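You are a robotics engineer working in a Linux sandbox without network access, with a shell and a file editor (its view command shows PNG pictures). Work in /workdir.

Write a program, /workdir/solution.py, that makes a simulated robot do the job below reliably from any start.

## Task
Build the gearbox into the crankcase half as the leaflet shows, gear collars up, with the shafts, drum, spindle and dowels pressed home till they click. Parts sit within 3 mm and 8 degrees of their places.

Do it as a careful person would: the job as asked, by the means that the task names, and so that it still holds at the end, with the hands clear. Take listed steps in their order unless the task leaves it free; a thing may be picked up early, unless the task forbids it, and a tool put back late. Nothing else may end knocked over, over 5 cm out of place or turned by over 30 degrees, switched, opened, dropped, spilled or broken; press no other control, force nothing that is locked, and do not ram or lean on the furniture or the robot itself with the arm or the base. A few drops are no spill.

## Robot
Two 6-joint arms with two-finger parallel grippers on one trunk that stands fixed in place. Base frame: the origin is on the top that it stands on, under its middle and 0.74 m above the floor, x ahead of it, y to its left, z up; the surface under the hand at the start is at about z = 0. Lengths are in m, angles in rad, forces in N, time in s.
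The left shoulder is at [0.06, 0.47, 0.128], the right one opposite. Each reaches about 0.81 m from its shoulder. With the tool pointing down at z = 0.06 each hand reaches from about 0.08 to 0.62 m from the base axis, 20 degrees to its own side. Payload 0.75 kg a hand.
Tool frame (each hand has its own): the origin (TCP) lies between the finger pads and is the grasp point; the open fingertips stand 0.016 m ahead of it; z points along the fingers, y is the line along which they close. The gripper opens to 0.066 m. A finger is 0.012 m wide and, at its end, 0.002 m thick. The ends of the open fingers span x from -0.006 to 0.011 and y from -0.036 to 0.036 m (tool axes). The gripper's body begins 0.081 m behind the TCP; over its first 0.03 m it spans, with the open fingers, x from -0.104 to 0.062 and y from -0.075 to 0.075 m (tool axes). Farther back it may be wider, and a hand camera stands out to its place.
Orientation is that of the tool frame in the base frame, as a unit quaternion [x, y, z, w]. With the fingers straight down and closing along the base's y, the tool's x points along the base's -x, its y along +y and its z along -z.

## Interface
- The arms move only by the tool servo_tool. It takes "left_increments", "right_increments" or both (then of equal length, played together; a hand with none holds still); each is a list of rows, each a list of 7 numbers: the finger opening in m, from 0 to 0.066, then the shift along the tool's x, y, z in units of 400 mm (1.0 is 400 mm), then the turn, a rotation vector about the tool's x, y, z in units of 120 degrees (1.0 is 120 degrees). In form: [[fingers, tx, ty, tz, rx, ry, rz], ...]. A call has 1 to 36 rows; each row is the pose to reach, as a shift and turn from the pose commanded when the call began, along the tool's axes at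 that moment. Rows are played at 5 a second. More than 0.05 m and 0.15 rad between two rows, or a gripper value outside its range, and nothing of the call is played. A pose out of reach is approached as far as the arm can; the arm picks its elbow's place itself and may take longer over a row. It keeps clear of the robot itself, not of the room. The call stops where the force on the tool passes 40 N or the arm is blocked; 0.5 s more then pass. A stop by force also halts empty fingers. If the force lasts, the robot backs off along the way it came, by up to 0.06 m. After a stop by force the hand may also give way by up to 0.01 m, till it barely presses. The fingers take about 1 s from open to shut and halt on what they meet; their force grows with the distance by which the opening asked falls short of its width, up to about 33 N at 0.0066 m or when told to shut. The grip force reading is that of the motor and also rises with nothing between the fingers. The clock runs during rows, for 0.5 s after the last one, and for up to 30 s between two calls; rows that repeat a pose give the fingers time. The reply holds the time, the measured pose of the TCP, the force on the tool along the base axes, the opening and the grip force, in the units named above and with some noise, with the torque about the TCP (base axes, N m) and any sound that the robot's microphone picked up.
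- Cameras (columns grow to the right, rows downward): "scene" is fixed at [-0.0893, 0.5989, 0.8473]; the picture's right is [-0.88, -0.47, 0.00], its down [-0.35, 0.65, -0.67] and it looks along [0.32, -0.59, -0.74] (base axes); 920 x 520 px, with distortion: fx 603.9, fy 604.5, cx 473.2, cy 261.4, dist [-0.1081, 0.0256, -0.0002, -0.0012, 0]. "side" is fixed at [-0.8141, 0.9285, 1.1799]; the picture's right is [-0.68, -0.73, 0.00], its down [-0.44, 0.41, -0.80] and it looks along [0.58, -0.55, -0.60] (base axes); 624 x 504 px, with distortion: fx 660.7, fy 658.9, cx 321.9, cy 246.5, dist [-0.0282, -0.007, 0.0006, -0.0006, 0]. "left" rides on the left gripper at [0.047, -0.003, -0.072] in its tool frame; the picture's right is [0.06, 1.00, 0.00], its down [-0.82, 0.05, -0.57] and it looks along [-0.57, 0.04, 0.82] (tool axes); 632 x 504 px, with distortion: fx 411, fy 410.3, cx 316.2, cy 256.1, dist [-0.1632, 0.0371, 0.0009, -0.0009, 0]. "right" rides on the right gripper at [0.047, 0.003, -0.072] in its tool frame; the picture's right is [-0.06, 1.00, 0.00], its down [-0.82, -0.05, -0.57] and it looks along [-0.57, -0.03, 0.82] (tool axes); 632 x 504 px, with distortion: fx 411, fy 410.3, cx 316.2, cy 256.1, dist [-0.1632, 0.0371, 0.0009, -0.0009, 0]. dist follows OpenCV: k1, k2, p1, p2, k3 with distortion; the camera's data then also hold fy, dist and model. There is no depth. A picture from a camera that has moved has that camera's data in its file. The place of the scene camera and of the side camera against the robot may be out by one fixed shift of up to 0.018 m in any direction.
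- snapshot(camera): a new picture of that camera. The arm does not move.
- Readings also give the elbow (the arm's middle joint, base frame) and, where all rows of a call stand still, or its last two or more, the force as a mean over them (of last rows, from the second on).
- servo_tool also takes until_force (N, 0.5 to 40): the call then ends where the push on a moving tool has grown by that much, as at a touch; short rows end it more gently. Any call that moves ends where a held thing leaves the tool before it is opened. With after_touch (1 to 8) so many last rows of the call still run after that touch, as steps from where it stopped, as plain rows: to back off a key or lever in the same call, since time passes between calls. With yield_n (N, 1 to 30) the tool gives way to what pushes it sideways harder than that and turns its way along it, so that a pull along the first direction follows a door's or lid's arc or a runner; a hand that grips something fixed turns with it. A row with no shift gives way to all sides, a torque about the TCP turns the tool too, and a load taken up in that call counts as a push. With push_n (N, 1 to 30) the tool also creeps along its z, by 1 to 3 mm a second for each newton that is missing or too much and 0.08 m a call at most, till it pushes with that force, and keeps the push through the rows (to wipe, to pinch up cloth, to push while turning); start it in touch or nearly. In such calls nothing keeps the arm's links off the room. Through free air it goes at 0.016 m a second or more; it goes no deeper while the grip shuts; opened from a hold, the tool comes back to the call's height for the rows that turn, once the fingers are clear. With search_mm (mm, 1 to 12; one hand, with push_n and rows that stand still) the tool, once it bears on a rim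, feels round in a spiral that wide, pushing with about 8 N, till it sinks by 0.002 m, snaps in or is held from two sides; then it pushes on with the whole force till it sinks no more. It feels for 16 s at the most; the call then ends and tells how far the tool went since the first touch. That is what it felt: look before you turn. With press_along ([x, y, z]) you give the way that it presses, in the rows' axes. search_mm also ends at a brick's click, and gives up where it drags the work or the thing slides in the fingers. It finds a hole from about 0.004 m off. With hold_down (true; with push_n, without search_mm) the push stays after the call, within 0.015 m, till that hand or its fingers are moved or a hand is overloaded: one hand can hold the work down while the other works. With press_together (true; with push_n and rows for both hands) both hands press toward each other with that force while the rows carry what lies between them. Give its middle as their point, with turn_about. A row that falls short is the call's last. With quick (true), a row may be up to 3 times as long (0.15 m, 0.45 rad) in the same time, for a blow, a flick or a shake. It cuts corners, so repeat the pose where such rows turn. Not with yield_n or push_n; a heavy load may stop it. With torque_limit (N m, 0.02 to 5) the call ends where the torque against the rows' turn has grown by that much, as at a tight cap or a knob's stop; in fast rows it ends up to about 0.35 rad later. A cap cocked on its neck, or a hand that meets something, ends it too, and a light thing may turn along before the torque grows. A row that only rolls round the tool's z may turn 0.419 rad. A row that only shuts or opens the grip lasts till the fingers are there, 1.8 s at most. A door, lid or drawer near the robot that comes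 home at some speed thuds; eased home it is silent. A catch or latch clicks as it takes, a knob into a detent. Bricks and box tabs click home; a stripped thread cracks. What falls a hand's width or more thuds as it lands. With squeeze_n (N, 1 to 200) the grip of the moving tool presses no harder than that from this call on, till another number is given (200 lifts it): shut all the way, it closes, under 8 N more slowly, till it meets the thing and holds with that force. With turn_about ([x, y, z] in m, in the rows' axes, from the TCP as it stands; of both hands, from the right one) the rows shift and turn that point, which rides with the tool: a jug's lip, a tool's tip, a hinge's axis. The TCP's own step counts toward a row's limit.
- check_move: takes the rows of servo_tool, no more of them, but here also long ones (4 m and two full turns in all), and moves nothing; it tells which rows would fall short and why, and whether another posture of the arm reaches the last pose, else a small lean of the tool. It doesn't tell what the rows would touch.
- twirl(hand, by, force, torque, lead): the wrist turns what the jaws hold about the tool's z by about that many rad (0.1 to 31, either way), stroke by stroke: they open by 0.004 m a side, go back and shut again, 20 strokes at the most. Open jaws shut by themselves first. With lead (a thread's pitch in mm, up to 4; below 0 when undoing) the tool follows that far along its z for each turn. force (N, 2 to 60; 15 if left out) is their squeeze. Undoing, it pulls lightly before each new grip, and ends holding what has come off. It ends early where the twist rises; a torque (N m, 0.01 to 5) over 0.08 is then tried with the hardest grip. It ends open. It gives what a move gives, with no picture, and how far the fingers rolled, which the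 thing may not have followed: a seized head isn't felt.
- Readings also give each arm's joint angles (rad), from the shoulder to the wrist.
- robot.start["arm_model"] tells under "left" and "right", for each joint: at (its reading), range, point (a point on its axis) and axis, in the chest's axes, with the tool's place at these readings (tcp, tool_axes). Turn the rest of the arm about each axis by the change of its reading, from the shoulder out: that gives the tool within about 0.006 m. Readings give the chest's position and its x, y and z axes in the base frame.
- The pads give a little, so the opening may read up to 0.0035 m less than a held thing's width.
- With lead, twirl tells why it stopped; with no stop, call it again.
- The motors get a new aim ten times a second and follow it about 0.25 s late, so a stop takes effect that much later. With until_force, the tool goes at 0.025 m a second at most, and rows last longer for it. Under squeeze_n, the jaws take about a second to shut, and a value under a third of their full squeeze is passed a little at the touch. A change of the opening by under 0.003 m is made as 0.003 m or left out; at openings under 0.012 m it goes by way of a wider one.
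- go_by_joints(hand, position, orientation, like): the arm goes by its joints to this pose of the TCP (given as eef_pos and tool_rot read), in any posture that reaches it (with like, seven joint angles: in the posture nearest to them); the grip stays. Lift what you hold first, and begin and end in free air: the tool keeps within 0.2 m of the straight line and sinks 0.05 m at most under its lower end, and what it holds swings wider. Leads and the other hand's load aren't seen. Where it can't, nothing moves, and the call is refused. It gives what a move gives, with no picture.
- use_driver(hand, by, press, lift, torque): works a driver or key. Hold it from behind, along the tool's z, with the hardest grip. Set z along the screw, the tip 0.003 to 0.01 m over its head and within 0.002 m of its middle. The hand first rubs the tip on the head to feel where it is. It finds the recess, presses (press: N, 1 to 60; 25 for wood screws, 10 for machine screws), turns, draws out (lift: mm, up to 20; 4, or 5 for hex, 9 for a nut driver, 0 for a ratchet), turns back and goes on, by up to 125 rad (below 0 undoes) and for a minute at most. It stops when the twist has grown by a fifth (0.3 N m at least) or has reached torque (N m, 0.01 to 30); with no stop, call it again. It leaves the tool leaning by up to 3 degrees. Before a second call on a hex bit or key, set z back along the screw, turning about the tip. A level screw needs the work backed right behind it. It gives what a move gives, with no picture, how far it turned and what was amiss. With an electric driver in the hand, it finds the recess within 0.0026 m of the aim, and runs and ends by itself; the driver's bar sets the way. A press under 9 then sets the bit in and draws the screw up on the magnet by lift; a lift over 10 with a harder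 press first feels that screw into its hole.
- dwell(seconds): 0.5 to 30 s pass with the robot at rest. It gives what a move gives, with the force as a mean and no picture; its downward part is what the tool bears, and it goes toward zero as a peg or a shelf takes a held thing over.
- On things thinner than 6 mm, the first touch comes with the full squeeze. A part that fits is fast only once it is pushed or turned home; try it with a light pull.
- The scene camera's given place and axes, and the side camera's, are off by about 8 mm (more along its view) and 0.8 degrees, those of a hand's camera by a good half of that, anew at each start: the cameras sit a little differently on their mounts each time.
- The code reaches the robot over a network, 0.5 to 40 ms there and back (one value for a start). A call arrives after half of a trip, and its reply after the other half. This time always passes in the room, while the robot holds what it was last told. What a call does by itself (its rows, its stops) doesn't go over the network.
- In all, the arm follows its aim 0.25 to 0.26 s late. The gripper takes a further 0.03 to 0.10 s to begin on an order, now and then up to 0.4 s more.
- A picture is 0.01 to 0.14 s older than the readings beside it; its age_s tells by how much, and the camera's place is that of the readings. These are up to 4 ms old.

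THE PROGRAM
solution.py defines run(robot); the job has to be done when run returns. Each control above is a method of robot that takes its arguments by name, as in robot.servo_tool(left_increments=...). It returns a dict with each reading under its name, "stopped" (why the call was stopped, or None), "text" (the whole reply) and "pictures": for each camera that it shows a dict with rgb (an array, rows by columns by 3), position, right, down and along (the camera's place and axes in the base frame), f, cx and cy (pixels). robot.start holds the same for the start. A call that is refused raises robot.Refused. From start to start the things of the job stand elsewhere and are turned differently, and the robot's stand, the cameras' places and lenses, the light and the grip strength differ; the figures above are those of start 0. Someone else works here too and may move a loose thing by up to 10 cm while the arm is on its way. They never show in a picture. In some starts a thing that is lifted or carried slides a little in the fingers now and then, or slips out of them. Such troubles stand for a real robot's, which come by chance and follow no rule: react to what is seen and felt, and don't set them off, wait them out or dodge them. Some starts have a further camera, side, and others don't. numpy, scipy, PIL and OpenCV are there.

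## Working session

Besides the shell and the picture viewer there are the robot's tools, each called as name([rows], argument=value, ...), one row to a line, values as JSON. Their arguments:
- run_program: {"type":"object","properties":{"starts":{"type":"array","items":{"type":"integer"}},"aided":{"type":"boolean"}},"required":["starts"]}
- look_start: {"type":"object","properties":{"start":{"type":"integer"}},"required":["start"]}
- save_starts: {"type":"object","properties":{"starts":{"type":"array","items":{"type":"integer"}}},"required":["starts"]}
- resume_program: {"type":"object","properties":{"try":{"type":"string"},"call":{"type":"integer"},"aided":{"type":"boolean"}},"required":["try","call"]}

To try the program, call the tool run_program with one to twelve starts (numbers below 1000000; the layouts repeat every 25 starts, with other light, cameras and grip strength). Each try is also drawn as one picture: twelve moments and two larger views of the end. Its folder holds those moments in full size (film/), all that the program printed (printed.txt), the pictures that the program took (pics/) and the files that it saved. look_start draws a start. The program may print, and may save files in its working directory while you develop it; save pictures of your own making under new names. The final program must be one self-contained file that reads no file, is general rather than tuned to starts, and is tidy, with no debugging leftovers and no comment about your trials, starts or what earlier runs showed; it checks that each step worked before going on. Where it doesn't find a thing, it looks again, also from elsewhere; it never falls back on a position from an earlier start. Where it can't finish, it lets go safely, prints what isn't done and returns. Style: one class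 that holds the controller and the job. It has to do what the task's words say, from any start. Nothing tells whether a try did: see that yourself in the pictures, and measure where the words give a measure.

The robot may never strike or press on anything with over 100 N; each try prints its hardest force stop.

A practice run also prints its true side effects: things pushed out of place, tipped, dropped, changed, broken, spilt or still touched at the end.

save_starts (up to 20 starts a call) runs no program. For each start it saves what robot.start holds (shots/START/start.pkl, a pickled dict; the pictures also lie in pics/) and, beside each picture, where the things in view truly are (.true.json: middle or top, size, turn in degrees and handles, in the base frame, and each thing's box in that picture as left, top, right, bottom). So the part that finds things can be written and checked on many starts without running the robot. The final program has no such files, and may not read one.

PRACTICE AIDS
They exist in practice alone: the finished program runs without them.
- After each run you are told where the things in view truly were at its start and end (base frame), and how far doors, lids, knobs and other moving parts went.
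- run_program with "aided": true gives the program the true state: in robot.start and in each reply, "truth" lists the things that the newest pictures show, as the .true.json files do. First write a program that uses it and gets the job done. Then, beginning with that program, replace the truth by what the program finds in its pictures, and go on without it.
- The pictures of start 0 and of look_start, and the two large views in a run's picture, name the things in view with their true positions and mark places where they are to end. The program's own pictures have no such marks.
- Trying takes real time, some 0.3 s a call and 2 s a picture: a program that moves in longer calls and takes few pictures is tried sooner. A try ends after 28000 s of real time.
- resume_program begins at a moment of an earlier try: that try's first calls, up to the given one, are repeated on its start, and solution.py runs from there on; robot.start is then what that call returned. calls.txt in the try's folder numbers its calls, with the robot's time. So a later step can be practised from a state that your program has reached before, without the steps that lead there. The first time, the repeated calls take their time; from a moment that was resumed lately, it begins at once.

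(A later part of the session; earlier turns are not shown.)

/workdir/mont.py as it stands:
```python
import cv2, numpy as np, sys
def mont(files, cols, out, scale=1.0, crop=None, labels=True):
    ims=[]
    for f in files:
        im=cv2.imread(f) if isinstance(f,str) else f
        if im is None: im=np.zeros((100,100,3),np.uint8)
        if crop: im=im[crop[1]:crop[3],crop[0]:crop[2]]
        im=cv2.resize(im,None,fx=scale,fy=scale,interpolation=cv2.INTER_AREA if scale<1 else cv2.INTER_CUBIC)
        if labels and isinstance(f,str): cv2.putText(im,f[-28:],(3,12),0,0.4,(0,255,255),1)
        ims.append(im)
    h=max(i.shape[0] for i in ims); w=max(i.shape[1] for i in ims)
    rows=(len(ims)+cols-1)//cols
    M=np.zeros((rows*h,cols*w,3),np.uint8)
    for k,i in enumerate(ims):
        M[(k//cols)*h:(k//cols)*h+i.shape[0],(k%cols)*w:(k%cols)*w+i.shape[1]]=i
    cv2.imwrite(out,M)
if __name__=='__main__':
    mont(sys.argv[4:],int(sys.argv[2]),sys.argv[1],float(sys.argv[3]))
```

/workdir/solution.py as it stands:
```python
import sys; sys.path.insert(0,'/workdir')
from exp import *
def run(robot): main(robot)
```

```bash
cd /workdir; sed -n 1530,1870p gearbox.py
```

```text
    # ------------------------------------------------------------ handling

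    def forget(self, part, mistaken=False):
        """Gives up a part's place, so that it is looked for around there."""
        self.finds = [other.find for other in self.parts if other is not part and any(find is other.find for find in self.finds)]
        self.mistakes += [(part.name, carry(part.pose, part.model.middle))] * mistaken
        self.last_seen = carry(part.pose, part.model.middle) * [1, 1, 0]
        part.built = part.ends_known = False
        self.unchecked = self.unchecked | (cells_near(self.last_seen, 130) & WORK_AREA)
        self.share_out()

    def refit_resting(self, view, part, reach):
        """Measures anew where a part rests; gives how far off that was, or inf if it isn't there."""
        shape, before = part.model, part.pose
        freedom = np.r_[self.resting_freedom(shape, before, reach), freedoms(before, np.eye(4), (0, 0, 1.0), (0, 0, 0))]
        pose, found = fit_part([view], shape, before, freedom)
        if found < 0.25:
            return np.inf
        part.pose = pose
        part.find.readings = {part.name: (2.0, pose)}
        return np.linalg.norm(carry(pose, shape.middle) - carry(before, shape.middle))

    def refit_held(self, view, part):
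        """Measures anew how a part sits in the fingers, and looks farther along the pads if it has slid."""
        pads, pivoted = view.tool @ shift(2, 0, 11), twist_of(inverse(part.grip) @ part.first_grip)[4]
        before = pads @ turn(Y * 0.7 * pivoted) @ inverse(pads) @ view.tool @ inverse(part.first_grip)
        roll = [np.r_[0, 0, 0, Z * 3.5 * DEG]] * (part.model.kind == "fork")
        pose, found = fit_part([view], part.model, before, np.array([*freedoms(before, pads, (1.2, 0.4, 1.2), (0.5, 3, 0.5)), *roll]))
        best = found
        slides = np.arange(-40, 17, 8) if part.model.height > 50 else (0,)
        for slide in slides if found < 0.87 * part.clarity else ():
            start = view.tool @ inverse(part.grip) @ shift(z=slide)
            other, share = fit_part([view], part.model, start, np.array([*freedoms(start, pads, (4.5, 0.1, 4.5), (0.1, 12, 0.1)), *roll]))
            merit = share - 0.04 - 0.02 * np.sqrt(np.linalg.norm(carry(other @ inverse(before), pads[:3, 3]) - pads[:3, 3]))
            if merit > max(best, 0.2):
                best, pose, found, part.first_grip = merit, other, share, inverse(other) @ view.tool
        part.clarity = found
        if found > 0.22:
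            part.grip = inverse(pose) @ view.tool
        return found > 0.22

    def drift(self, view, place):
        """How far a place in the case lies, by this picture, from where the calibration has it."""
        assembly = Record(body=[(*solid[:6], 24, solid[7]) for solid in CASE if solid[5] > 0 and 24 < solid[7] != 54], profiles=list(CASE_RINGS), bore=0)
        for part in self.parts:
            if part.built:
                x, y, z = carry(inverse(self.case), part.pose[:3, 3])
                assembly.body += [disc(radius, bottom + z, top + z, x, y) for *_, radius, bottom, top in part.solids if radius]
                assembly.profiles += [(line + (x, y), top + z, top + z) for line, bottom, top in part.model.profiles if bottom == top]
        hidden = finger_mask(view).astype(np.uint8)
        for points in self.held.model.corners if self.held else ():
            hull = project(view, carry(view.tool @ inverse(self.held.grip), points * [1.15, 1.15, 1]))
            cv2.fillConvexPoly(hidden, cv2.convexHull(hull.astype(np.int32)), 1)
        view = Record(**{**vars(view), "edges": np.where(hidden, 0, edge_field(view)), "hidden": hidden > 0})
        chance = 2.2 / np.sqrt(len(visible_edges(view, assembly, self.case, 1.0)[0]) + 1)
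        for reach, enough in ((1.5, 0.27), (4.0, 0.2)):
            pose, found = fit_part([view], assembly, self.case, freedoms(self.case, shift(*place), (reach, reach, 0.7 * reach), (0.25,) * 3))
            if found > enough + chance:
                return carry(pose @ inverse(self.case), place) - place
        return np.zeros(3)

    def pick(self, part, plan):
        """Takes a part and lifts it clear; tells whether it is in the fingers."""
        hand, pads, guided = plan.hand, Z * 10, self.in_case(part.model, part.pose)
        stance, lined_up = inverse(part.pose) @ plan.stance, inverse(part.pose) @ plan.pose
        self.make_way(hand)
        self.opening[hand] = plan.opening if guided else max(plan.opening, 50)
        self.mishaps.append((hand, plan.stance))
        if not self.travel(hand, shift(z=42) @ plan.stance):
            return False
        view = self.look(hand)
        if guided:
            part.pose = shift(*self.drift(view, part.pose[:3, 3])) @ part.pose
        moved = self.refit_resting(view, part, 1.0 if guided else 3.5)
        if moved < np.inf or guided:
            self.opening[hand] = min(self.opening[hand], plan.opening + 14)
            self.glide(hand, shift(z=17) @ part.pose @ stance)
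            moved = self.refit_resting(self.look(hand), part, 1.0 if guided else 1.5)
        self.set_fingers(hand, plan.opening)
        if (moved < 4 or guided) and self.close_in(hand, pads, carry(part.pose @ stance, pads) - Z * plan.sink, 0.7, 1.2):
            self.set_fingers(hand, 0)
        if not -4 < self.width(hand) - plan.width < 2:
            doubtful = moved == np.inf or not (guided or self.fell_short())
            self.set_fingers(hand, plan.opening)
            self.glide(hand, shift(z=40) @ self.tool(hand))
            if doubtful:
                self.forget(part, mistaken=True)
            return False
        self.mishaps.pop()
        self.filled = self.filled & ~widened(relief([part]) > 0, 22)
        part.pose = part.pose @ lined_up
        x, _, z = carry(inverse(part.pose @ plan.grip) @ self.tool(hand), pads) - pads
        part.grip = part.first_grip = plan.grip @ shift(x, 0, z)
        part.hand, part.width, part.clarity = hand, self.width(hand), 0.7
        self.held, self.finds = part, [find for find in self.finds if find is not part.find]
        self.glide(hand, shift(z=25) @ self.tool(hand), 6)
        self.refit_held(self.look(hand), part)
        return True

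    def let_go(self, part, pose):
        """Opens the fingers on a part that is to end at this pose, and draws them off it."""
        hand = part.hand
        self.set_fingers(hand, min(66, part.width + 8))
        part.pose, self.held = pose, None
        self.glide(hand, shift(z=22) @ self.tool(hand))

    def rise(self, hand, height):
        """Raises the fingertips to a height, if they are below it."""
        lowest = carry(self.tool(hand), hand_skin(self.width(hand)))[:, 2].min()
        if lowest < height - 2:
            self.glide(hand, within_reach(hand, shift(z=height - lowest) @ self.tool(hand)), 16)

    def lay_down(self, part, pose):
        """Sets the held part down where it rests at this pose."""
        hand, middle = part.hand, part.model.middle
        self.travel(hand, shift(z=25) @ pose @ part.grip)
        self.refit_held(self.look(hand), part)
        self.glide(hand, shift(z=14) @ pose @ part.grip, 5)
        point, place = carry(inverse(part.grip), middle), carry(pose, middle)
        self.touch_down(hand, point, place + Z * max(0.0, RACK_TOP - pose[2, 3]) * (part.model.kind == "shaft"))
        self.lower(hand, point, place[2] - 0.5, 3)
        self.lean_on(hand, point, 0)
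        self.let_go(part, pose)
        self.rise(hand, pose[2, 3] + part.model.height + 30)
        if part.model.kind == "fork" and pose[2, 2] < 0.7:
            self.forget(part)
        else:
            self.remember(part, pose)

    def feel_in(self, part, foot, mouth):
        """Leans on the held part, harder and harder, until it sinks into an opening; tells whether it did."""
        least, forces = ENTRY[part.model.kind]
        place = carry(self.tool(part.hand), foot)
        for force in forces + forces[-1:] * 3:
            before, place = place, self.lean_on(part.hand, foot, force)
            if np.hypot(*(place - mouth)[:2]) > 7 or self.reading["stopped"]:
                break
            if place[2] < mouth[2] - least:
                return True
            if force == forces[-1] and place[2] > before[2] - 0.4:
                break
        return False

    def ease_down(self, part, bottom):
        """Lowers a part that has entered to a height; gives how much too high it stays.

        A fork whose prongs land on the collar is lifted, measured anew and lowered at another angle.
        """
        hand, force, fork = part.hand, ENTRY[part.model.kind][1][1], part.model.kind == "fork"
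        for angle in (None, 0, 1.3, -1.3, 2.6, -2.6) if fork else (None,):
            if angle is not None:
                self.glide(hand, shift(z=5) @ self.tool(hand), 3)
                self.refit_held(self.look(hand), part)
                pose = self.case @ part.stage.seat @ turn(Z * angle * DEG)
                pose[:3, 3] = (self.tool(hand) @ inverse(part.grip))[:3, 3] + Z
                self.glide(hand, pose @ part.grip, 3)
            foot = inverse(part.grip)[:3, 3]
            height = self.lower(hand, foot, bottom, force)
            height = self.lean_on(hand, foot, force)[2] if fork else height
            self.lean_on(hand, foot, 0)
            if height < bottom + 1.8:
                break
        return max(0.0, height - bottom)

    def hover(self, part, pose):
        """Holds a part at a pose, as the camera confirms it; gives the last picture."""
        for _ in range(3):
            self.glide(part.hand, pose @ part.grip, 5)
            view = self.look(part.hand)
            seen = self.refit_held(view, part)
            miss = twist_of(inverse(pose) @ view.tool @ inverse(part.grip))
            if seen and np.linalg.norm(miss[:3]) < 5 and np.linalg.norm(miss[3:]) < 2.5 * DEG:
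                break
            pose = shift(z=3) @ pose
        return view

    def insert(self, part, goal):
        """Brings the held part over its place and feels it in; gives the pose that it is to end in, or None."""
        hand, release, limit = part.hand, None, 0.0
        for _ in range(12):
            if release is None or self.release_cost(part, part, goal, release) > limit:
                cost, release = self.best_release(part, part, goal)
                if cost > 90:
                    break
                mouth, misses, limit = shift(z=goal.entry - release[2, 3]) @ release, [], cost + 10
                if not self.travel(hand, shift(z=35) @ mouth @ part.grip):
                    break
                self.refit_held(self.look(hand), part)
            view = self.hover(part, shift(z=15) @ mouth)
            foot, place = inverse(part.grip)[:3, 3], mouth[:3, 3] + self.drift(view, mouth[:3, 3])
            aim = place + likeliest_offset(misses, unit(place - view.camera[:3, 3]))
            misses.append(self.touch_down(hand, foot, aim) - place)
            if self.feel_in(part, foot, place) or self.clicked:
                part.drop = self.ease_down(part, place[2] + release[2, 3] - goal.entry) + release[2, 3] - goal.pose[2, 3]
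                if part.drop < 5 or self.clicked or part.model.kind not in ("shaft", "drum"):
                    return shift(z=goal.pose[2, 3] - release[2, 3]) @ release
            self.glide(hand, shift(z=place[2] + 22 - self.lean_on(hand, foot, 0)[2]) @ self.tool(hand), 6)
        return None

    def bear_down(self, hand, point):
        """Presses down with a point of the tool, harder and harder, until there is a click."""
        start = carry(self.tool(hand), point)
        for force in () if self.clicked else (8, 13, 17, 21, 25, 28):
            travel = self.lean_on(hand, point, force) - start
            if (self.clicked or self.reading["stopped"] or self.reading[hand + "_wrist_force"][2] > 31
                    or np.hypot(travel[0], travel[1]) > 5 or travel[2] < -10):
                break
        self.lean_on(hand, point, 0)

    def press_home(self, part):
        """Presses on a part's top with the shut fingertips till it clicks; tells whether it was there at all."""
        top, tip = carry(part.pose, Z * (part.model.height + 2)), np.array([2.5, 0, 16])
        stances = [(hand, shift(*top) @ pointing_down(heading * DEG, lean * DEG) @ shift(*-tip))
                   for lean in (0, 8, -8, 15, -15, 25) for heading in range(0, 360, 15) for hand in SIDE]
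        hand, stance = min(stances, key=lambda option: self.stance_cost(*option, (0,), 30, part) + 2 * (option[0] != part.hand))
        self.make_way(hand)
        self.opening[hand], touched, tolerance = 0, False, 0.0
        for _ in range(4):
            self.travel(hand, shift(z=20) @ stance)
            aim = top + self.drift(self.look(hand), top)
            self.touch_down(hand, tip, aim)
            touched = touched or self.lean_on(hand, tip, 7)[2] > aim[2] - 5
            self.bear_down(hand, tip)
            bore = carry(self.tool(hand), tip) - aim
            self.rise(hand, top[2] + 30)
            if self.clicked or np.hypot(bore[0], bore[1]) < tolerance and abs(bore[2]) < 4:
                break
            tolerance += 1.5
        self.rise(hand, 145)
        return touched

    def find_on_post(self, view, part):
        """Where a picture shows a part, at its place or hung up above it; None if it doesn't."""
        seat, fits, fork = shift(*self.drift(view, part.pose[:3, 3])) @ part.pose, [], part.model.kind == "fork"
        for height in np.arange(0, max(part.drop + 5, 7 * fork), 3):
            pose = shift(z=height) @ seat
            fits.append(fit_part([view], part.model, pose, freedoms(pose, pose, (0.3, 0.3, 0.8), (0.5 + height / 3,) * 2 + (3,))))
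            if fits[0][1] > 0.4 and not fork:
                break
        pose, found = max(fits[0], *((pose, found - 0.08) for pose, found in fits), key=lambda fit: fit[1])
        return part.pose @ inverse(seat) @ pose if found > 0.22 else None

    # ------------------------------------------------------------ the job

    def put_back(self, part):
        """Sets the held part down where it came from or, if that was in the case, on a free place."""
        places = [part.pose]
        if self.in_case(part.model, part.pose):
            rest = levelled(part.model, part.pose)
            places = [shift(*place) @ turn(Z * angle * DEG) @ rest for place in self.free_places(part.pose)[:10]
                      for angle in range(0, 360, 30)]
        self.lay_down(part, min(places, key=lambda pose: self.stance_cost(part.hand, pose @ part.grip, (part.width + 8,), 40, part)))

    def secure(self, part, view, felt_in):
        """Makes sure that a part which has left the fingers at its place is home, or else notes where it is."""
        seat, pressed, seen = part.pose, part.model.kind in PRESSED, view and self.find_on_post(view, part)
        self.rise(part.hand, 145)
        if seen is None and not (felt_in and pressed):
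            view = self.look_at(seat[:3, 3], 200, 35 * (part.model.kind == "fork"))
            seen = view and self.find_on_post(view, part)
        if seen is None and felt_in and (pressed or part.drop < 2.5):
            seen = seat
        if seen is not None and pressed:
            touched = self.clicked or self.press_home(part)
            part.built = self.clicked
            seen = (end_for_end(part.model, seat) if part.model.kind == "dowel" else seat) if touched else None
        elif seen is not None:
            part.built = seen[2, 3] < seat[2, 3] + 2.5
        if not part.built and seen is None:
            self.forget(part)
        elif not part.built:
            part.ends_known = True
            self.remember(part, seen)

    def deliver(self, part, goal):
        """Brings the held part to its goal in the case."""
        hand, seat = part.hand, self.insert(part, goal)
        if seat is None:
            self.put_back(part)
            return
        if part.model.kind in ("shaft", "drum"):
            self.bear_down(hand, inverse(part.grip)[:3, 3])
        self.let_go(part, seat)
        part.built = self.clicked and part.model.kind in PRESSED
        if not part.built:
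            self.secure(part, None if part.model.kind == "fork" else self.look(hand), felt_in=True)
        self.rise(hand, 145)

    def recover(self):
        """Sees where a part that has slipped from the fingers is, or where to look for it."""
        part, self.held = self.held, None
        hand, tool, seat = part.hand, self.tool(part.hand), self.case @ part.stage.seat
        part.pose, part.fallen = tool @ inverse(part.grip), True
        self.rise(hand, 145)
        if np.linalg.norm((part.pose - seat)[:2, 3]) < 20:
            part.pose, part.drop = seat, (part.stage.entry - seat[2, 3]) * (part.model.kind not in PRESSED)
            self.secure(part, None, felt_in=False)
        else:
            self.forget(part)

    def build_in(self, part):
        """Does one stage of the leaflet; tells whether it is done."""
        for _ in range(14):
            if part.built or not self.search(lambda: part.pose is None, self.last_seen):
                break
            plan, self.clicked = self.plan_stage(part), False
            try:
                if plan.cost == np.inf:
                    self.forget(part, mistaken=True)
                elif not self.pick(part, plan):
                    continue
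                elif plan.goal.entry is None:
                    self.lay_down(part, plan.goal.pose)
                else:
                    self.deliver(part, plan.goal)
            except InterruptedError:
                self.recover()
        return part.built

    def run(self):
        try:
            self.survey(self.calibrate())
            self.search(lambda: any(part.pose is None for part in self.parts), self.case[:3, 3] * [1, 1, 0])
            for part in self.parts:
                if not self.build_in(part):
                    break
        except (self.robot.Refused, ValueError) as trouble:
            print("Stopped:", trouble)
            with suppress(InterruptedError):
                if self.held:
                    self.put_back(self.held)
            self.held = None
        for hand in SIDE:
            self.park(hand)
        missing = [part.name for part in self.parts if not part.built]
        print("Not built in: " + ", ".join(missing) if missing else "The gearbox is built.")


def run(robot):
    GearboxBuilder(robot).run()
```

```bash
cd /workdir; cp gearbox.py tmp/gearbox_v14.py; cp gearbox.py solution.py; cat tmp/t34.py; cat tmp/off.py; cat ed.py; cat taps.py | head -50; df -h /workdir | tail -1; du -sh runs
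```

```text
from tmp.off import *
for name in ('shift fork','oil strainer','case dowel','small mainshaft gear'):
    m=MODELS[name]
    import tmp.gearbox_v13 as o
    print(name,len(resting_poses(m)),len(o.resting_poses(m)),abs(resting_poses(m)[0]-o.resting_poses(m)[0]).max())
m=MODELS['shift fork']; g=np.zeros(GRID.shape[:2])
for T in (resting_poses(m,True)[24],resting_poses(m,True)[48],levelled(m,end_for_end(m,np.eye(4)))):
    S=settled(m,shift(200,0)@T,g); print(T[:3].round(2).tolist(),twist_of(inverse(shift(200,0)@T)@S)*[1,1,1,57,57,57])
for run in ('053_start130','053_start137','053_start159'):
  for i in (2,3,5,9,15):
    b=offline(run+'/ck%02d.pkl'%i); p=b.parts[i]; m=p.model; at=shift(*carry(p.pose,m.middle)*[1,1,0]); p.fallen=True
    for tag,T in (('side',resting_poses(m,True)[-5]),('over',levelled(m,end_for_end(m,np.eye(4)))))[:1+(i<15)]:
        p.pose=settled(m,at@T,b.ground); t=time.time(); pl=b.plan_stage(p)
        print(run,b.case[:2,3],p.name,at[:2,3],tag,'%.1f'%pl.cost,*([pl.hand,hl(pl.stance),pl.goal.pose[:3,3],hl(pl.goal.pose@pl.grip)] if pl.cost<np.inf else []),'%.0fs'%(time.time()-t),flush=True)
import sys,pickle,glob,time; sys.path.insert(0,'/workdir')
from gearbox import *
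import numpy as np; np.set_printoptions(precision=1,suppress=True,linewidth=170)
def hl(T):
    h=np.arctan2(-T[0,1],T[1,1]); return round(h/DEG),round(np.arctan2(T[0,2]*np.cos(h)+T[1,2]*np.sin(h),-T[2,2])/DEG)
def offline(ck):
    k,n,st=pickle.load(open('/workdir/runs/'+ck,'rb')); b=GearboxBuilder.__new__(GearboxBuilder); b.__dict__.update(st)
    for p in b.parts: p.model=MODELS[p.name]; p.solids=p.model.solids
    return b
def surveyed(run):
    views,case,offsets,mount=pickle.load(open(f'/workdir/runs/{run}/survey.pkl','rb'))
    for v in views: v.channels=colour_channels(v.rgb)
    class R: start={'left_width':0.066,'right_width':0.066}
    b=GearboxBuilder(R); b.case,b.offsets,b.mount=case,offsets,mount; b.map_bench(views); return b,views
"""Dev: small editing helpers."""
class Ed:
    def __init__(s,f='/workdir/gearbox.py'): s.f=f; s.s=open(f).read()
    def rep(s,a,b,n=1):
        assert s.s.count(a)>=1,'missing: '+a
        assert n==0 or s.s.count(a)==1,'ambiguous: '+a
        s.s=s.s.replace(a,b)
    def between(s,a,b,new):
        i=s.s.index(a); j=s.s.index(b,i) if b else len(s.s); s.s=s.s[:i]+new+s.s[j:]
    def save(s): compile(s.s,s.f,'exec'); open(s.f,'w').write(s.s)
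"""Dev: taps per insertion. usage: taps.py RUNPREFIX...   (p=fingertip presses, F forget, S slipped, ! force stop)"""
import sys,glob,re
short={'mainshaft':'MS','countershaft':'CS','kick spindle':'SP','shift drum':'DR','kick pinion':'PI','oil strainer':'ST','case dowel':'DO','shift fork':'FK','thrust washer':'W'}
for r in sys.argv[1:]:
    for f in sorted(glob.glob(f'/workdir/runs/{r}*/log.txt')):
        out=[]; cur=None; looks=0; last=''
        for l in open(f):
            m=re.search(r'\] plan (.*?) \[',l); last=l
            if 'look_down' in l: looks+=1
            if m:
                if looks>2: out.append(['L',looks,'',0])
                looks=0; cur=[short.get(m.group(1),'g'),0,'',0]; out.append(cur)
            elif cur is not None:
                if 'TAP ' in l:
                    if cur[3]: cur[2]+='p'
                    else: cur[1]+=1
                if re.search(r'fingers [1-9]',l) and cur[1]: cur[3]=1
                if 'FORGET' in l: cur[2]+='F'
                if 'SLIPPED' in l: cur[2]+='S'
                if re.search(r'<servo_tool> (?!None)',l): cur[2]+='!'
                if 'STAGE' in l: cur[2]+='.' if 'done' in l else ' FAILED'
                if 'Traceback' in l: cur[2]+=' CRASH'
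        print(f.split('/')[-2],' '.join(f'{a}{b}{c}' for a,b,c,_ in out),'L%d'%looks,last.split(']')[0])
/dev/vda        252G   14G   68G  18% /
13G	runs
```

run_program(starts=[146,148,150,154])

```text
start 146: the program ran to its end; ended at 2115 s after 1113 calls; force stops 0; side effects: none; picture: runs/054_start146/film.png
truly, at the start (base frame, m): largest countershaft gear middle [0.244, -0.329, 0.008], turned -107.0 degrees; large countershaft gear middle [0.14, -0.162, 0.008], turned 28.0 degrees; small countershaft gear middle [0.351, -0.323, 0.008], turned 15.0 degrees; smallest countershaft gear middle [0.207, -0.043, 0.007], turned -8.0 degrees; small mainshaft gear middle [0.281, -0.049, 0.008], turned -1.0 degrees; medium mainshaft gear middle [0.426, 0.194, 0.008], turned 165.0 degrees; large mainshaft gear middle [0.575, 0.35, 0.007], turned -134.0 degrees; kick pinion middle [0.413, 0.254, 0.005], turned 146.0 degrees; shift fork middle [0.108, 0.1, 0.008], turned -5.0 degrees; shift fork middle [0.182, 0.057, 0.008], turned 101.0 degrees; thrust washer middle [0.495, -0.22, 0.025], turned -102.0 degrees; thrust washer middle [0.483, -0.274, 0.025], turned -102.0 degrees; oil strainer middle [0.437, -0.273, 0.033], turned -102.0 degrees; mainshaft middle [0.485, 0.345, 0.051], turned -90.0 degrees; countershaft middle [0.485, 0.295, 0.051], turned -90.0 degrees; shift drum middle [0.314, 0.284, 0.015], turned -28.0 degrees
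truly, at the end (base frame, m): largest countershaft gear middle [0.375, -0.04, 0.048], turned 133.0 degrees; large countershaft gear middle [0.375, -0.04, 0.064], turned -64.0 degrees; small countershaft gear middle [0.375, -0.04, 0.08], turned 166.0 degrees; smallest countershaft gear middle [0.375, -0.04, 0.095], turned -78.0 degrees; small mainshaft gear middle [0.375, 0.0, 0.064], turned -81.0 degrees; medium mainshaft gear middle [0.375, 0.0, 0.08], turned 83.0 degrees; large mainshaft gear middle [0.375, 0.0, 0.095], turned 166.0 degrees; kick pinion middle [0.351, -0.078, 0.05], turned 48.0 degrees; shift fork middle [0.394, -0.01, 0.09], turned 151.0 degrees; shift fork middle [0.394, -0.03, 0.074], turned -151.0 degrees; thrust washer middle [0.375, 0.0, 0.102], turned -41.0 degrees; thrust washer middle [0.375, -0.04, 0.102], turned -12.0 degrees; oil strainer middle [0.332, 0.022, 0.044], turned -90.0 degrees; mainshaft middle [0.375, 0.0, 0.073], turned 154.0 degrees; countershaft middle [0.375, -0.04, 0.073], turned 152.0 degrees; shift drum middle [0.438, -0.02, 0.068], turned 52.0 degrees
The gearbox is built.

start 148: the program ran to its end; ended at 1915 s after 1027 calls; force stops 0; side effects: none; picture: runs/054_start148/film.png
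truly, at the start (base frame, m): largest countershaft gear middle [0.599, -0.301, 0.008], turned -49.0 degrees; large countershaft gear middle [0.384, -0.286, 0.008], turned -179.0 degrees; small countershaft gear middle [0.226, -0.14, 0.008], turned 119.0 degrees; smallest countershaft gear middle [0.137, -0.132, 0.007], turned 47.0 degrees; small mainshaft gear middle [0.28, 0.188, 0.008], turned 88.0 degrees; medium mainshaft gear middle [0.175, 0.236, 0.008], turned 161.0 degrees; large mainshaft gear middle [0.307, 0.35, 0.007], turned 59.0 degrees; kick pinion middle [0.193, 0.305, 0.005], turned 134.0 degrees; shift fork middle [0.224, -0.056, 0.008], turned 76.0 degrees; shift fork middle [0.561, 0.366, 0.008], turned 2.0 degrees; thrust washer middle [0.502, -0.212, 0.025], turned -84.0 degrees; thrust washer middle [0.507, -0.268, 0.025], turned -84.0 degrees; oil strainer middle [0.462, -0.28, 0.033], turned -84.0 degrees; mainshaft middle [0.467, 0.358, 0.051], turned -111.0 degrees; countershaft middle [0.449, 0.312, 0.051], turned -111.0 degrees; shift drum middle [0.541, 0.18, 0.015], turned -46.0 degrees
truly, at the end (base frame, m): largest countershaft gear middle [0.375, -0.04, 0.048], turned 19.0 degrees; large countershaft gear middle [0.375, -0.04, 0.064], turned -69.0 degrees; small countershaft gear middle [0.375, -0.04, 0.08], turned 39.0 degrees; smallest countershaft gear middle [0.375, -0.04, 0.095], turned -22.0 degrees; small mainshaft gear middle [0.375, 0.0, 0.064], turned -151.0 degrees; medium mainshaft gear middle [0.375, 0.0, 0.08], turned -69.0 degrees; large mainshaft gear middle [0.375, 0.0, 0.095], turned -122.0 degrees; kick pinion middle [0.351, -0.078, 0.05], turned 40.0 degrees; shift fork middle [0.394, -0.01, 0.09],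 turned 151.0 degrees; shift fork middle [0.394, -0.03, 0.074], turned -151.0 degrees; thrust washer middle [0.375, 0.0, 0.102], turned -39.0 degrees; thrust washer middle [0.375, -0.04, 0.102], turned -21.0 degrees; oil strainer middle [0.332, 0.022, 0.044], turned -90.0 degrees; mainshaft middle [0.375, 0.0, 0.073], turned 103.0 degrees; countershaft middle [0.375, -0.04, 0.073], turned 152.0 degrees; shift drum middle [0.438, -0.02, 0.068], turned -36.0 degrees
The gearbox is built.

start 150: the program ran to its end; ended at 1937 s after 1021 calls; force stops 0; side effects: none; picture: runs/054_start150/film.png
truly, at the start (base frame, m): largest countershaft gear middle [0.065, -0.274, 0.008], turned -161.0 degrees; large countershaft gear middle [0.313, -0.366, 0.008], turned 164.0 degrees; small countershaft gear middle [0.149, -0.138, 0.008], turned 111.0 degrees; smallest countershaft gear middle [0.452, -0.411, 0.007], turned 64.0 degrees; small mainshaft gear middle [0.173, 0.156, 0.008], turned -2.0 degrees; medium mainshaft gear middle [0.285, 0.321, 0.008], turned -166.0 degrees; large mainshaft gear middle [0.105, 0.243, 0.007], turned -82.0 degrees; kick pinion middle [0.291, 0.155, 0.005], turned -154.0 degrees; shift fork middle [0.528, 0.308, 0.008], turned -20.0 degrees; shift fork middle [0.17, -0.042, 0.008], turned -30.0 degrees; thrust washer middle [0.446, -0.265, 0.025], turned -87.0 degrees; thrust washer middle [0.449, -0.321, 0.025], turned -87.0 degrees; oil strainer middle [0.403, -0.331, 0.033], turned -87.0 degrees; mainshaft middle [0.476, 0.184, 0.051], turned -88.0 degrees; countershaft middle [0.478, 0.134, 0.051], turned -88.0 degrees; shift drum middle [0.235, 0.048, 0.021], turned -179.0 degrees
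truly, at the end (base frame, m): largest countershaft gear middle [0.325, -0.09, 0.048], turned 71.0 degrees; large countershaft gear middle [0.325, -0.09, 0.064], turned 43.0 degrees; small countershaft gear middle [0.325, -0.09, 0.08], turned 30.0 degrees; smallest countershaft gear middle [0.325, -0.09, 0.095], turned -137.0 degrees; small mainshaft gear middle [0.325, -0.05, 0.064], turned 88.0 degrees; medium mainshaft gear middle [0.325, -0.05, 0.08], turned 11.0 degrees; large mainshaft gear middle [0.325, -0.05, 0.095], turned 38.0 degrees; kick pinion middle [0.301, -0.128, 0.05], turned -173.0 degrees; shift fork middle [0.344, -0.08, 0.074], turned -150.0 degrees; shift fork middle [0.344, -0.061, 0.09], turned 151.0 degrees; thrust washer middle [0.325, -0.05, 0.102], turned 11.0 degrees; thrust washer middle [0.325, -0.09, 0.102], turned 1.0 degrees; oil strainer middle [0.282, -0.028, 0.044], turned -90.0 degrees; mainshaft middle [0.325, -0.05, 0.073], turned -146.0 degrees; countershaft middle [0.325, -0.09, 0.073], turned -144.0 degrees; shift drum middle [0.388, -0.07, 0.068], turned -55.0 degrees
The gearbox is built.

start 154: the program ran to its end; ended at 2043 s after 1001 calls; force stops 1, the hardest at 42 N; side effects: none; picture: runs/054_start154/film.png
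truly, at the start (base frame, m): largest countershaft gear middle [0.332, -0.308, 0.008], turned 134.0 degrees; large countershaft gear middle [0.142, -0.192, 0.008], turned 57.0 degrees; small countershaft gear middle [0.223, -0.292, 0.008], turned 37.0 degrees; smallest countershaft gear middle [0.519, -0.453, 0.007], turned -6.0 degrees; small mainshaft gear middle [0.522, 0.003, 0.008], turned -145.0 degrees; medium mainshaft gear middle [0.17, 0.215, 0.008], turned 105.0 degrees; large mainshaft gear middle [0.24, 0.017, 0.007], turned -37.0 degrees; kick pinion middle [0.259, 0.267, 0.005], turned -24.0 degrees; shift fork middle [0.3, 0.142, 0.008], turned -1.0 degrees; shift fork middle [0.592, 0.24, 0.008], turned 145.0 degrees; thrust washer middle [0.523, -0.273, 0.025], turned -100.0 degrees; thrust washer middle [0.513, -0.329, 0.025], turned -100.0 degrees; oil strainer middle [0.466, -0.329, 0.033], turned -100.0 degrees; mainshaft middle [0.513, 0.301, 0.051], turned -108.0 degrees; countershaft middle [0.498, 0.253, 0.051], turned -108.0 degrees; shift drum middle [0.141, -0.021, 0.015], turned 175.0 degrees
truly, at the end (base frame, m): largest countershaft gear middle [0.375, -0.09, 0.048], turned -36.0 degrees; large countershaft gear middle [0.375, -0.09, 0.064], turned -75.0 degrees; small countershaft gear middle [0.375, -0.09, 0.08], turned -123.0 degrees; smallest countershaft gear middle [0.375, -0.09, 0.095], turned 134.0 degrees; small mainshaft gear middle [0.375, -0.05, 0.064], turned 163.0 degrees; medium mainshaft gear middle [0.375, -0.05, 0.08], turned -135.0 degrees; large mainshaft gear middle [0.375, -0.05, 0.095], turned -47.0 degrees; kick pinion middle [0.351, -0.128, 0.05], turned -95.0 degrees; shift fork middle [0.394,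 -0.06, 0.09], turned 150.0 degrees; shift fork middle [0.394, -0.08, 0.074], turned -151.0 degrees; thrust washer middle [0.375, -0.05, 0.102], turned -9.0 degrees; thrust washer middle [0.375, -0.09, 0.102], turned -1.0 degrees; oil strainer middle [0.332, -0.028, 0.044], turned -90.0 degrees; mainshaft middle [0.375, -0.05, 0.073], turned 141.0 degrees; countershaft middle [0.375, -0.09, 0.073], turned 152.0 degrees; shift drum middle [0.438, -0.07, 0.068], turned -38.0 degrees
The gearbox is built.
```

View /workdir/runs/054_start154/film.png

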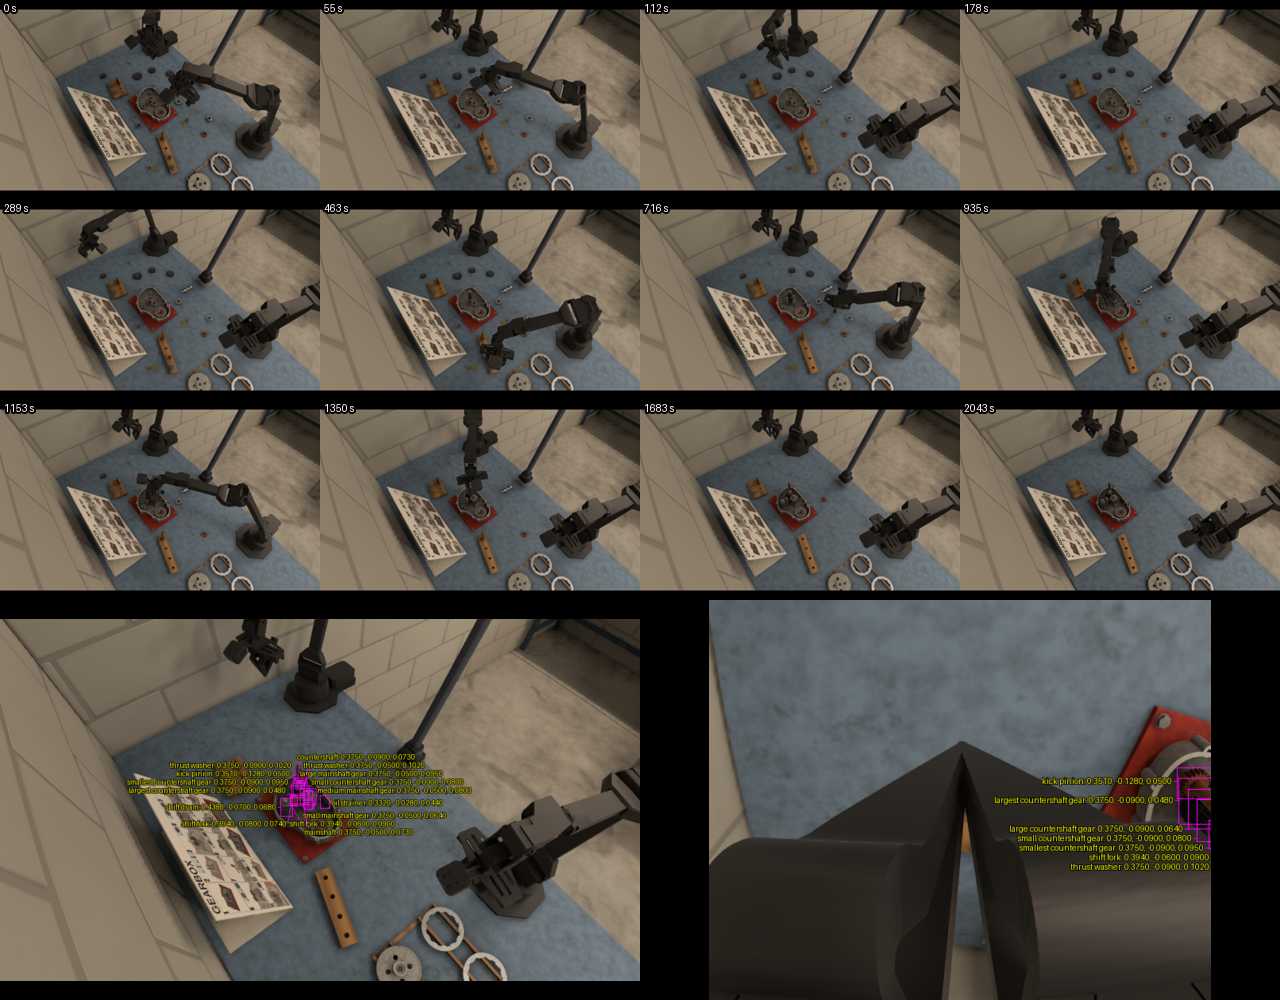

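```bash
cd /workdir; ls runs/054_start154 runs/054_start154/film; head -c 1500 runs/054_start154/calls.txt; echo; grep -c . runs/054_start154/calls.txt
```

```text
runs/054_start154:
calls.txt
film
film.png
pics
printed.txt
solution.py

runs/054_start154/film:
00_0s.png
01_55s.png
02_112s.png
03_178s.png
04_289s.png
05_463s.png
06_716s.png
07_935s.png
08_1153s.png
09_1350s.png
10_1683s.png
11_2043s.png
1 3.4 s servo_tool
2 6.5 s servo_tool
3 6.5 s snapshot
4 9.5 s servo_tool
5 9.5 s snapshot
6 12.5 s servo_tool
7 12.5 s snapshot
8 16.9 s servo_tool
9 16.9 s snapshot
10 19.9 s servo_tool
11 19.9 s snapshot
12 22.9 s servo_tool
13 22.9 s snapshot
14 26.6 s servo_tool
15 26.6 s snapshot
16 33.4 s servo_tool
17 33.4 s snapshot
18 37.6 s servo_tool
19 41.5 s servo_tool
20 41.5 s snapshot
21 44.3 s servo_tool
22 44.3 s snapshot
23 47.3 s servo_tool
24 47.3 s snapshot
25 51.7 s servo_tool
26 51.7 s snapshot
27 54.7 s servo_tool
28 54.7 s snapshot
29 57.7 s servo_tool
30 57.7 s snapshot
31 61.3 s servo_tool
32 61.3 s snapshot
33 68.1 s servo_tool
34 68.1 s snapshot
35 75.5 s servo_tool
36 75.5 s snapshot
37 78.0 s servo_tool
38 78.0 s snapshot
39 82.6 s servo_tool
40 87.0 s servo_tool
41 87.0 s snapshot
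42 91.0 s servo_tool
43 91.0 s snapshot
44 93.8 s servo_tool
45 93.8 s snapshot
46 96.3 s servo_tool
47 96.3 s snapshot
48 98.9 s servo_tool
49 98.9 s snapshot
50 105.5 s servo_tool
51 109.2 s servo_tool
52 109.2 s snapshot
53 112.0 s servo_tool
54 112.0 s snapshot
55 116.2 s servo_tool
56 116.2 s snapshot
57 119.0 s servo_tool
58 119.0 s snapshot
59 124.2 s servo_tool
60 124.2 s snapshot
61 126.8 s servo_tool
62 126.8 s snapshot
63 148.6 s servo_tool
64 148.6 s snapshot
65 158.1 s servo_tool
66 162.4 s servo_tool
67 166.7 s servo_tool
68 166.8 s snapshot
69 173.7 s servo_tool
70 178.0 s servo_tool
71 183.2 s servo_tool
72 183.2 s snapshot
73 190.5 s servo_tool
74 190.5 s snapshot
7
1001
```

```bash
cd /workdir; cat tmp/slips.py; python -m tmp.slips 2>&1 | tail -60
```

```text
import glob,re,sys
for f in sorted(glob.glob('runs/%s*/log.txt'%(sys.argv[1] if sys.argv[1:] else '0'))):
    L=open(f).read().split('\n')
    for i,l in enumerate(L):
        m=re.search(r'SLIPPED (.*) width .* at (.*)',l)
        if not m or any('FORCED' in x for x in L[max(0,i-4):i]) and not sys.argv[2:]: continue
        looks=0; nxt=''; end=''; fg=0
        for x in L[i+1:]:
            if 'look_down' in x and not nxt: looks+=1
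            if 'FORGET' in x: fg+=1
            k=re.search(r'plan .*? (\[.*?\]) axis (\[.*?\]) cost (\S+)',x)
            if k and not nxt: nxt=' '.join(k.groups())
            if 'STAGE' in x: end=x.split()[-1]; break
        print(f.split('/')[1],m.group(1)[:22],re.sub(' +',' ',m.group(2)),'looks',looks,'->',re.sub(' +',' ',nxt),'F%d'%fg,end)
032_start15 case dowel [358.4 271.5 69.2] looks 39 ->  F9 FAILED
039_start10 large mainshaft gear [ 270.5 -165.7 157.8] looks 1 ->  F1 done
039_start10 shift drum [240.1 266.6 152.3] looks 1 ->  F1 done
040_start102 shift fork [406.3 -21.2 131.7] looks 89 ->  F1 FAILED
040_start104 largest countershaft g [ 328.2 -309.9 43.8] looks 1 ->  F1 done
040_start104 shift fork [599.3 229.5 40.3] looks 1 ->  F1 done
040_start104 thrust washer [ 511.9 -263.7 168.2] looks 246 ->  F12 FAILED
041_start107 kick spindle [352. -82.3 157.2] looks 1 ->  F0 done
042_start108 largest countershaft g [201.5 -56.4 126.4] looks 1 -> [198.9 -58. 8. ] [0. 0. 1.] 2.1 F2 done
042_start108 largest countershaft g [198.3 -59.8 142.3] looks 1 -> [195.9 -63.7 8. ] [0. 0. 1.] 2.1 F1 done
042_start108 kick pinion [200.5 15.3 163.4] looks 1 -> [162.1 -12.5 5. ] [0. 0. 1.] 4.9 F1 done
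042_start113 shift drum [199.3 -34.9 58.8] looks 1 -> [209.7 24.1 14.9] [-0.2 -1. 0. ] 7.3 F1 done
043_start112 case dowel [335.3 318.4 70.9] looks 66 -> [ 402.9 -219.8 10.9] [-0. 1. -0.] 37.1 F7 FAILED
043_start112 case dowel [172.9 47.3 164.6] looks 30 -> [ 327.1 -264.7 4.9] [ 1. 0.1 -0. ] 8.5 F4 FAILED
043_start114 case dowel [328.9 361.1 89.2] looks 39 -> [444.4 -13.6 5. ] [0.3 1. 0. ] inf F9 FAILED
043_start114 case dowel [325.4 340.6 71.5] looks 39 -> [444.2 -14.7 3.6] [ 0.3 1. -0. ] inf F7 FAILED
043_start116 medium mainshaft gear [331.4 331.5 41.3] looks 1 -> [330. 335.5 8. ] [0. 0. 1.] 3.5 F1 done
043_start116 large mainshaft gear [520.7 111.3 173.4] looks 1 -> [526.6 107.7 6. ] [0. 0. 1.] 4.2 F1 done
043_start134 case dowel [310.9 170.2 93.2] looks 0 ->  F1 FAILED
044_start118 case dowel [ 426.1 -104.6 150.5] looks 1 -> [436. -89.9 57. ] [ 0. -0. -1.] 16.5 F0 done
044_start119 large countershaft gea [ 205.6 -292.9 42.9] looks 1 -> [ 201.2 -299.7 8. ] [0. 0. 1.] 2.6 F1 done
044_start119 shift drum [391.1 313.7 162.2] looks 1 -> [380.1 317.6 14.9] [ 1. 0.1 -0. ] 14.1 F1 done
044_start120 large countershaft gea [ 322.1 -347.7 38.5] looks 1 -> [ 317.7 -349.5 8. ] [0. 0. 1.] 2.2 F1 done
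044_start122 large countershaft gea [ 652.7 -285.4 43.8] looks 1 -> [ 652.6 -281.9 8. ] [0. 0. 1.] 3.3 F2 done
044_start122 large countershaft gea [ 651.8 -283.9 45.6] looks 1 -> [ 652. -281.5 8. ] [0. 0. 1.] 3.3 F1 done
044_start141 large mainshaft gear [508.7 43.8 171.9] looks 1 -> [515.3 39.6 6. ] [0. 0. 1.] 14.5 F1 done
052_start121 small mainshaft gear [279.8 -52. 159.3] looks 22 -> [ 192.3 -129.6 8. ] [0. 0. 1.] 6.1 F4 FAILED
052_start125 medium mainshaft gear [277.4 316. 42.9] looks 1 -> [270.5 320.7 8. ] [0. 0. 1.] 4.0 F1 done
052_start129 case dowel [307.8 12.3 95.5] looks 1 -> [318.2 21. 56.9] [ 0. -0. -1.] 24.0 F0 FAILED
053_start142 small countershaft gea [ 106.1 -243.6 171.4] looks 1 -> [ 91. -286.8 8. ] [0. 0. 1.] 3.6 F1 done
```

```bash
cd /workdir; cat show.py ov.py harness.py lg.sh sh.sh
```

```text
"""Dev: montage of saved views. usage: show.py run n n n..."""
import sys,glob,pickle
from gearbox import *
from mont import mont
def load(run,n):
    v=pickle.load(open(glob.glob(f'/workdir/runs/{run}*/v/{int(n):03d}.pkl')[0],'rb'))
    if v.rgb.ndim<3: v.rgb=cv2.imdecode(v.rgb,1)
    return v
def bright(v): return (255*(v.rgb[...,::-1]/255.)**.75).astype(np.uint8).copy()
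def overlay(v,shape,poses,size=320,scale=1.5,text=''):
    pts=[project(v,carry(T,visible_edges(v,shape,T,1.)[0])) for T in poses]
    allp=np.concatenate(pts); c=(allp.min(0)+allp.max(0))/2 if len(allp) else np.array([316,200.])
    if len(allp): scale=min(4,size/(np.ptp(allp,axis=0).max()+30))
    M=np.array([[scale,0,size/2-c[0]*scale],[0,scale,size/2-c[1]*scale]]); im=cv2.warpAffine(bright(v),M,(size,size),flags=cv2.INTER_CUBIC)
    for p,col in zip(pts[::-1],((0,255,0),(0,0,255),(255,0,0))):
        for q in p*scale+M[:,2]: cv2.circle(im,tuple((q*16).round().astype(int)),8,col,-1,cv2.LINE_AA,4)
    cv2.putText(im,text,(3,14),0,.45,(0,255,255),1); return im
def prep(v): v.channels=colour_channels(v.rgb); return v
if __name__=='__main__':
    ims=[]
    for n in sys.argv[2:]:
        v=load(sys.argv[1],n); im=bright(v); cv2.putText(im,f'{n} {v.tag}',(3,14),0,.5,(0,255,255),1); ims.append(im)
    mont(ims,3,'/workdir/tmp/m.png')
"""Dev: overlays (red expected, green fitted). usage: ov.py run n n n..."""
from show import *
ims=[]
for n in sys.argv[2:]:
    v=prep(load(sys.argv[1],n)); ims.append(overlay(v,MODELS[v.name],[v.expect,v.fitted],400,text=f'{n} {v.tag} {v.name}'))
mont(ims,4,'/workdir/tmp/m.png')
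"""Dev only: logging proxy, checkpoints."""
import pickle, time, os, re, traceback, numpy as np
np.set_printoptions(precision=1, suppress=True, linewidth=170)
class Proxy:
    def __init__(s, robot, n0=0):
        s._r=robot; s.start=robot.start; s.Refused=robot.Refused; s.n=n0; s.f=open('log.txt','w'); s.t0=time.time(); s.truth=robot.start.get('truth'); s.spent={}
    def log(s,*a):
        print('[%d %.0fs]'%(s.n,time.time()-s.t0),*a,file=s.f,flush=True)
    def __getattr__(s,name):
        fn=getattr(s._r,name)
        def call(**kw):
            t=time.time(); r=fn(**kw); s.n+=1; s.spent[name]=s.spent.get(name,0)+time.time()-t
            if r.get('truth') is not None: s.truth=r['truth']
            if name!='snapshot':
                extra=[l for l in r['text'].split('\n') if not re.match(r'(t:|left_|right_|chest |left joints allow|right joints allow)',l) and l.strip()]
                if extra or r.get('stopped'): s.log('   <%s>'%name,r.get('stopped'),'|',' / '.join(extra)[:300])
            return r
        return call
def state(b): return {k:v for k,v in b.__dict__.items() if k not in('robot','reading')}
#!/bin/bash
# lg.sh RUN START [from] [lines]
awk -v f=${3:-0} '{n=substr($1,2)+0} n>=f' /workdir/runs/$1_start$2/log.txt | grep -v "close_in\|checkpoint\|fingers [1-9]\|stops so far: [0-9]*, the hardest at [0-9]* N$" | cut -c1-${W:-135} | head -${4:-80}
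#!/bin/bash
# sh.sh RUN START [from] [lines]: short log
W=${W:-150} /workdir/lg.sh $1 $2 ${3:-0} 100000 | grep -v "lean \|drift\|TAP\|lower \|snap$" | sed 's/the commanded pose is now.*//; s/^\[\([0-9]*\) [0-9]*s\] */\1 /' | head -${4:-80}
```

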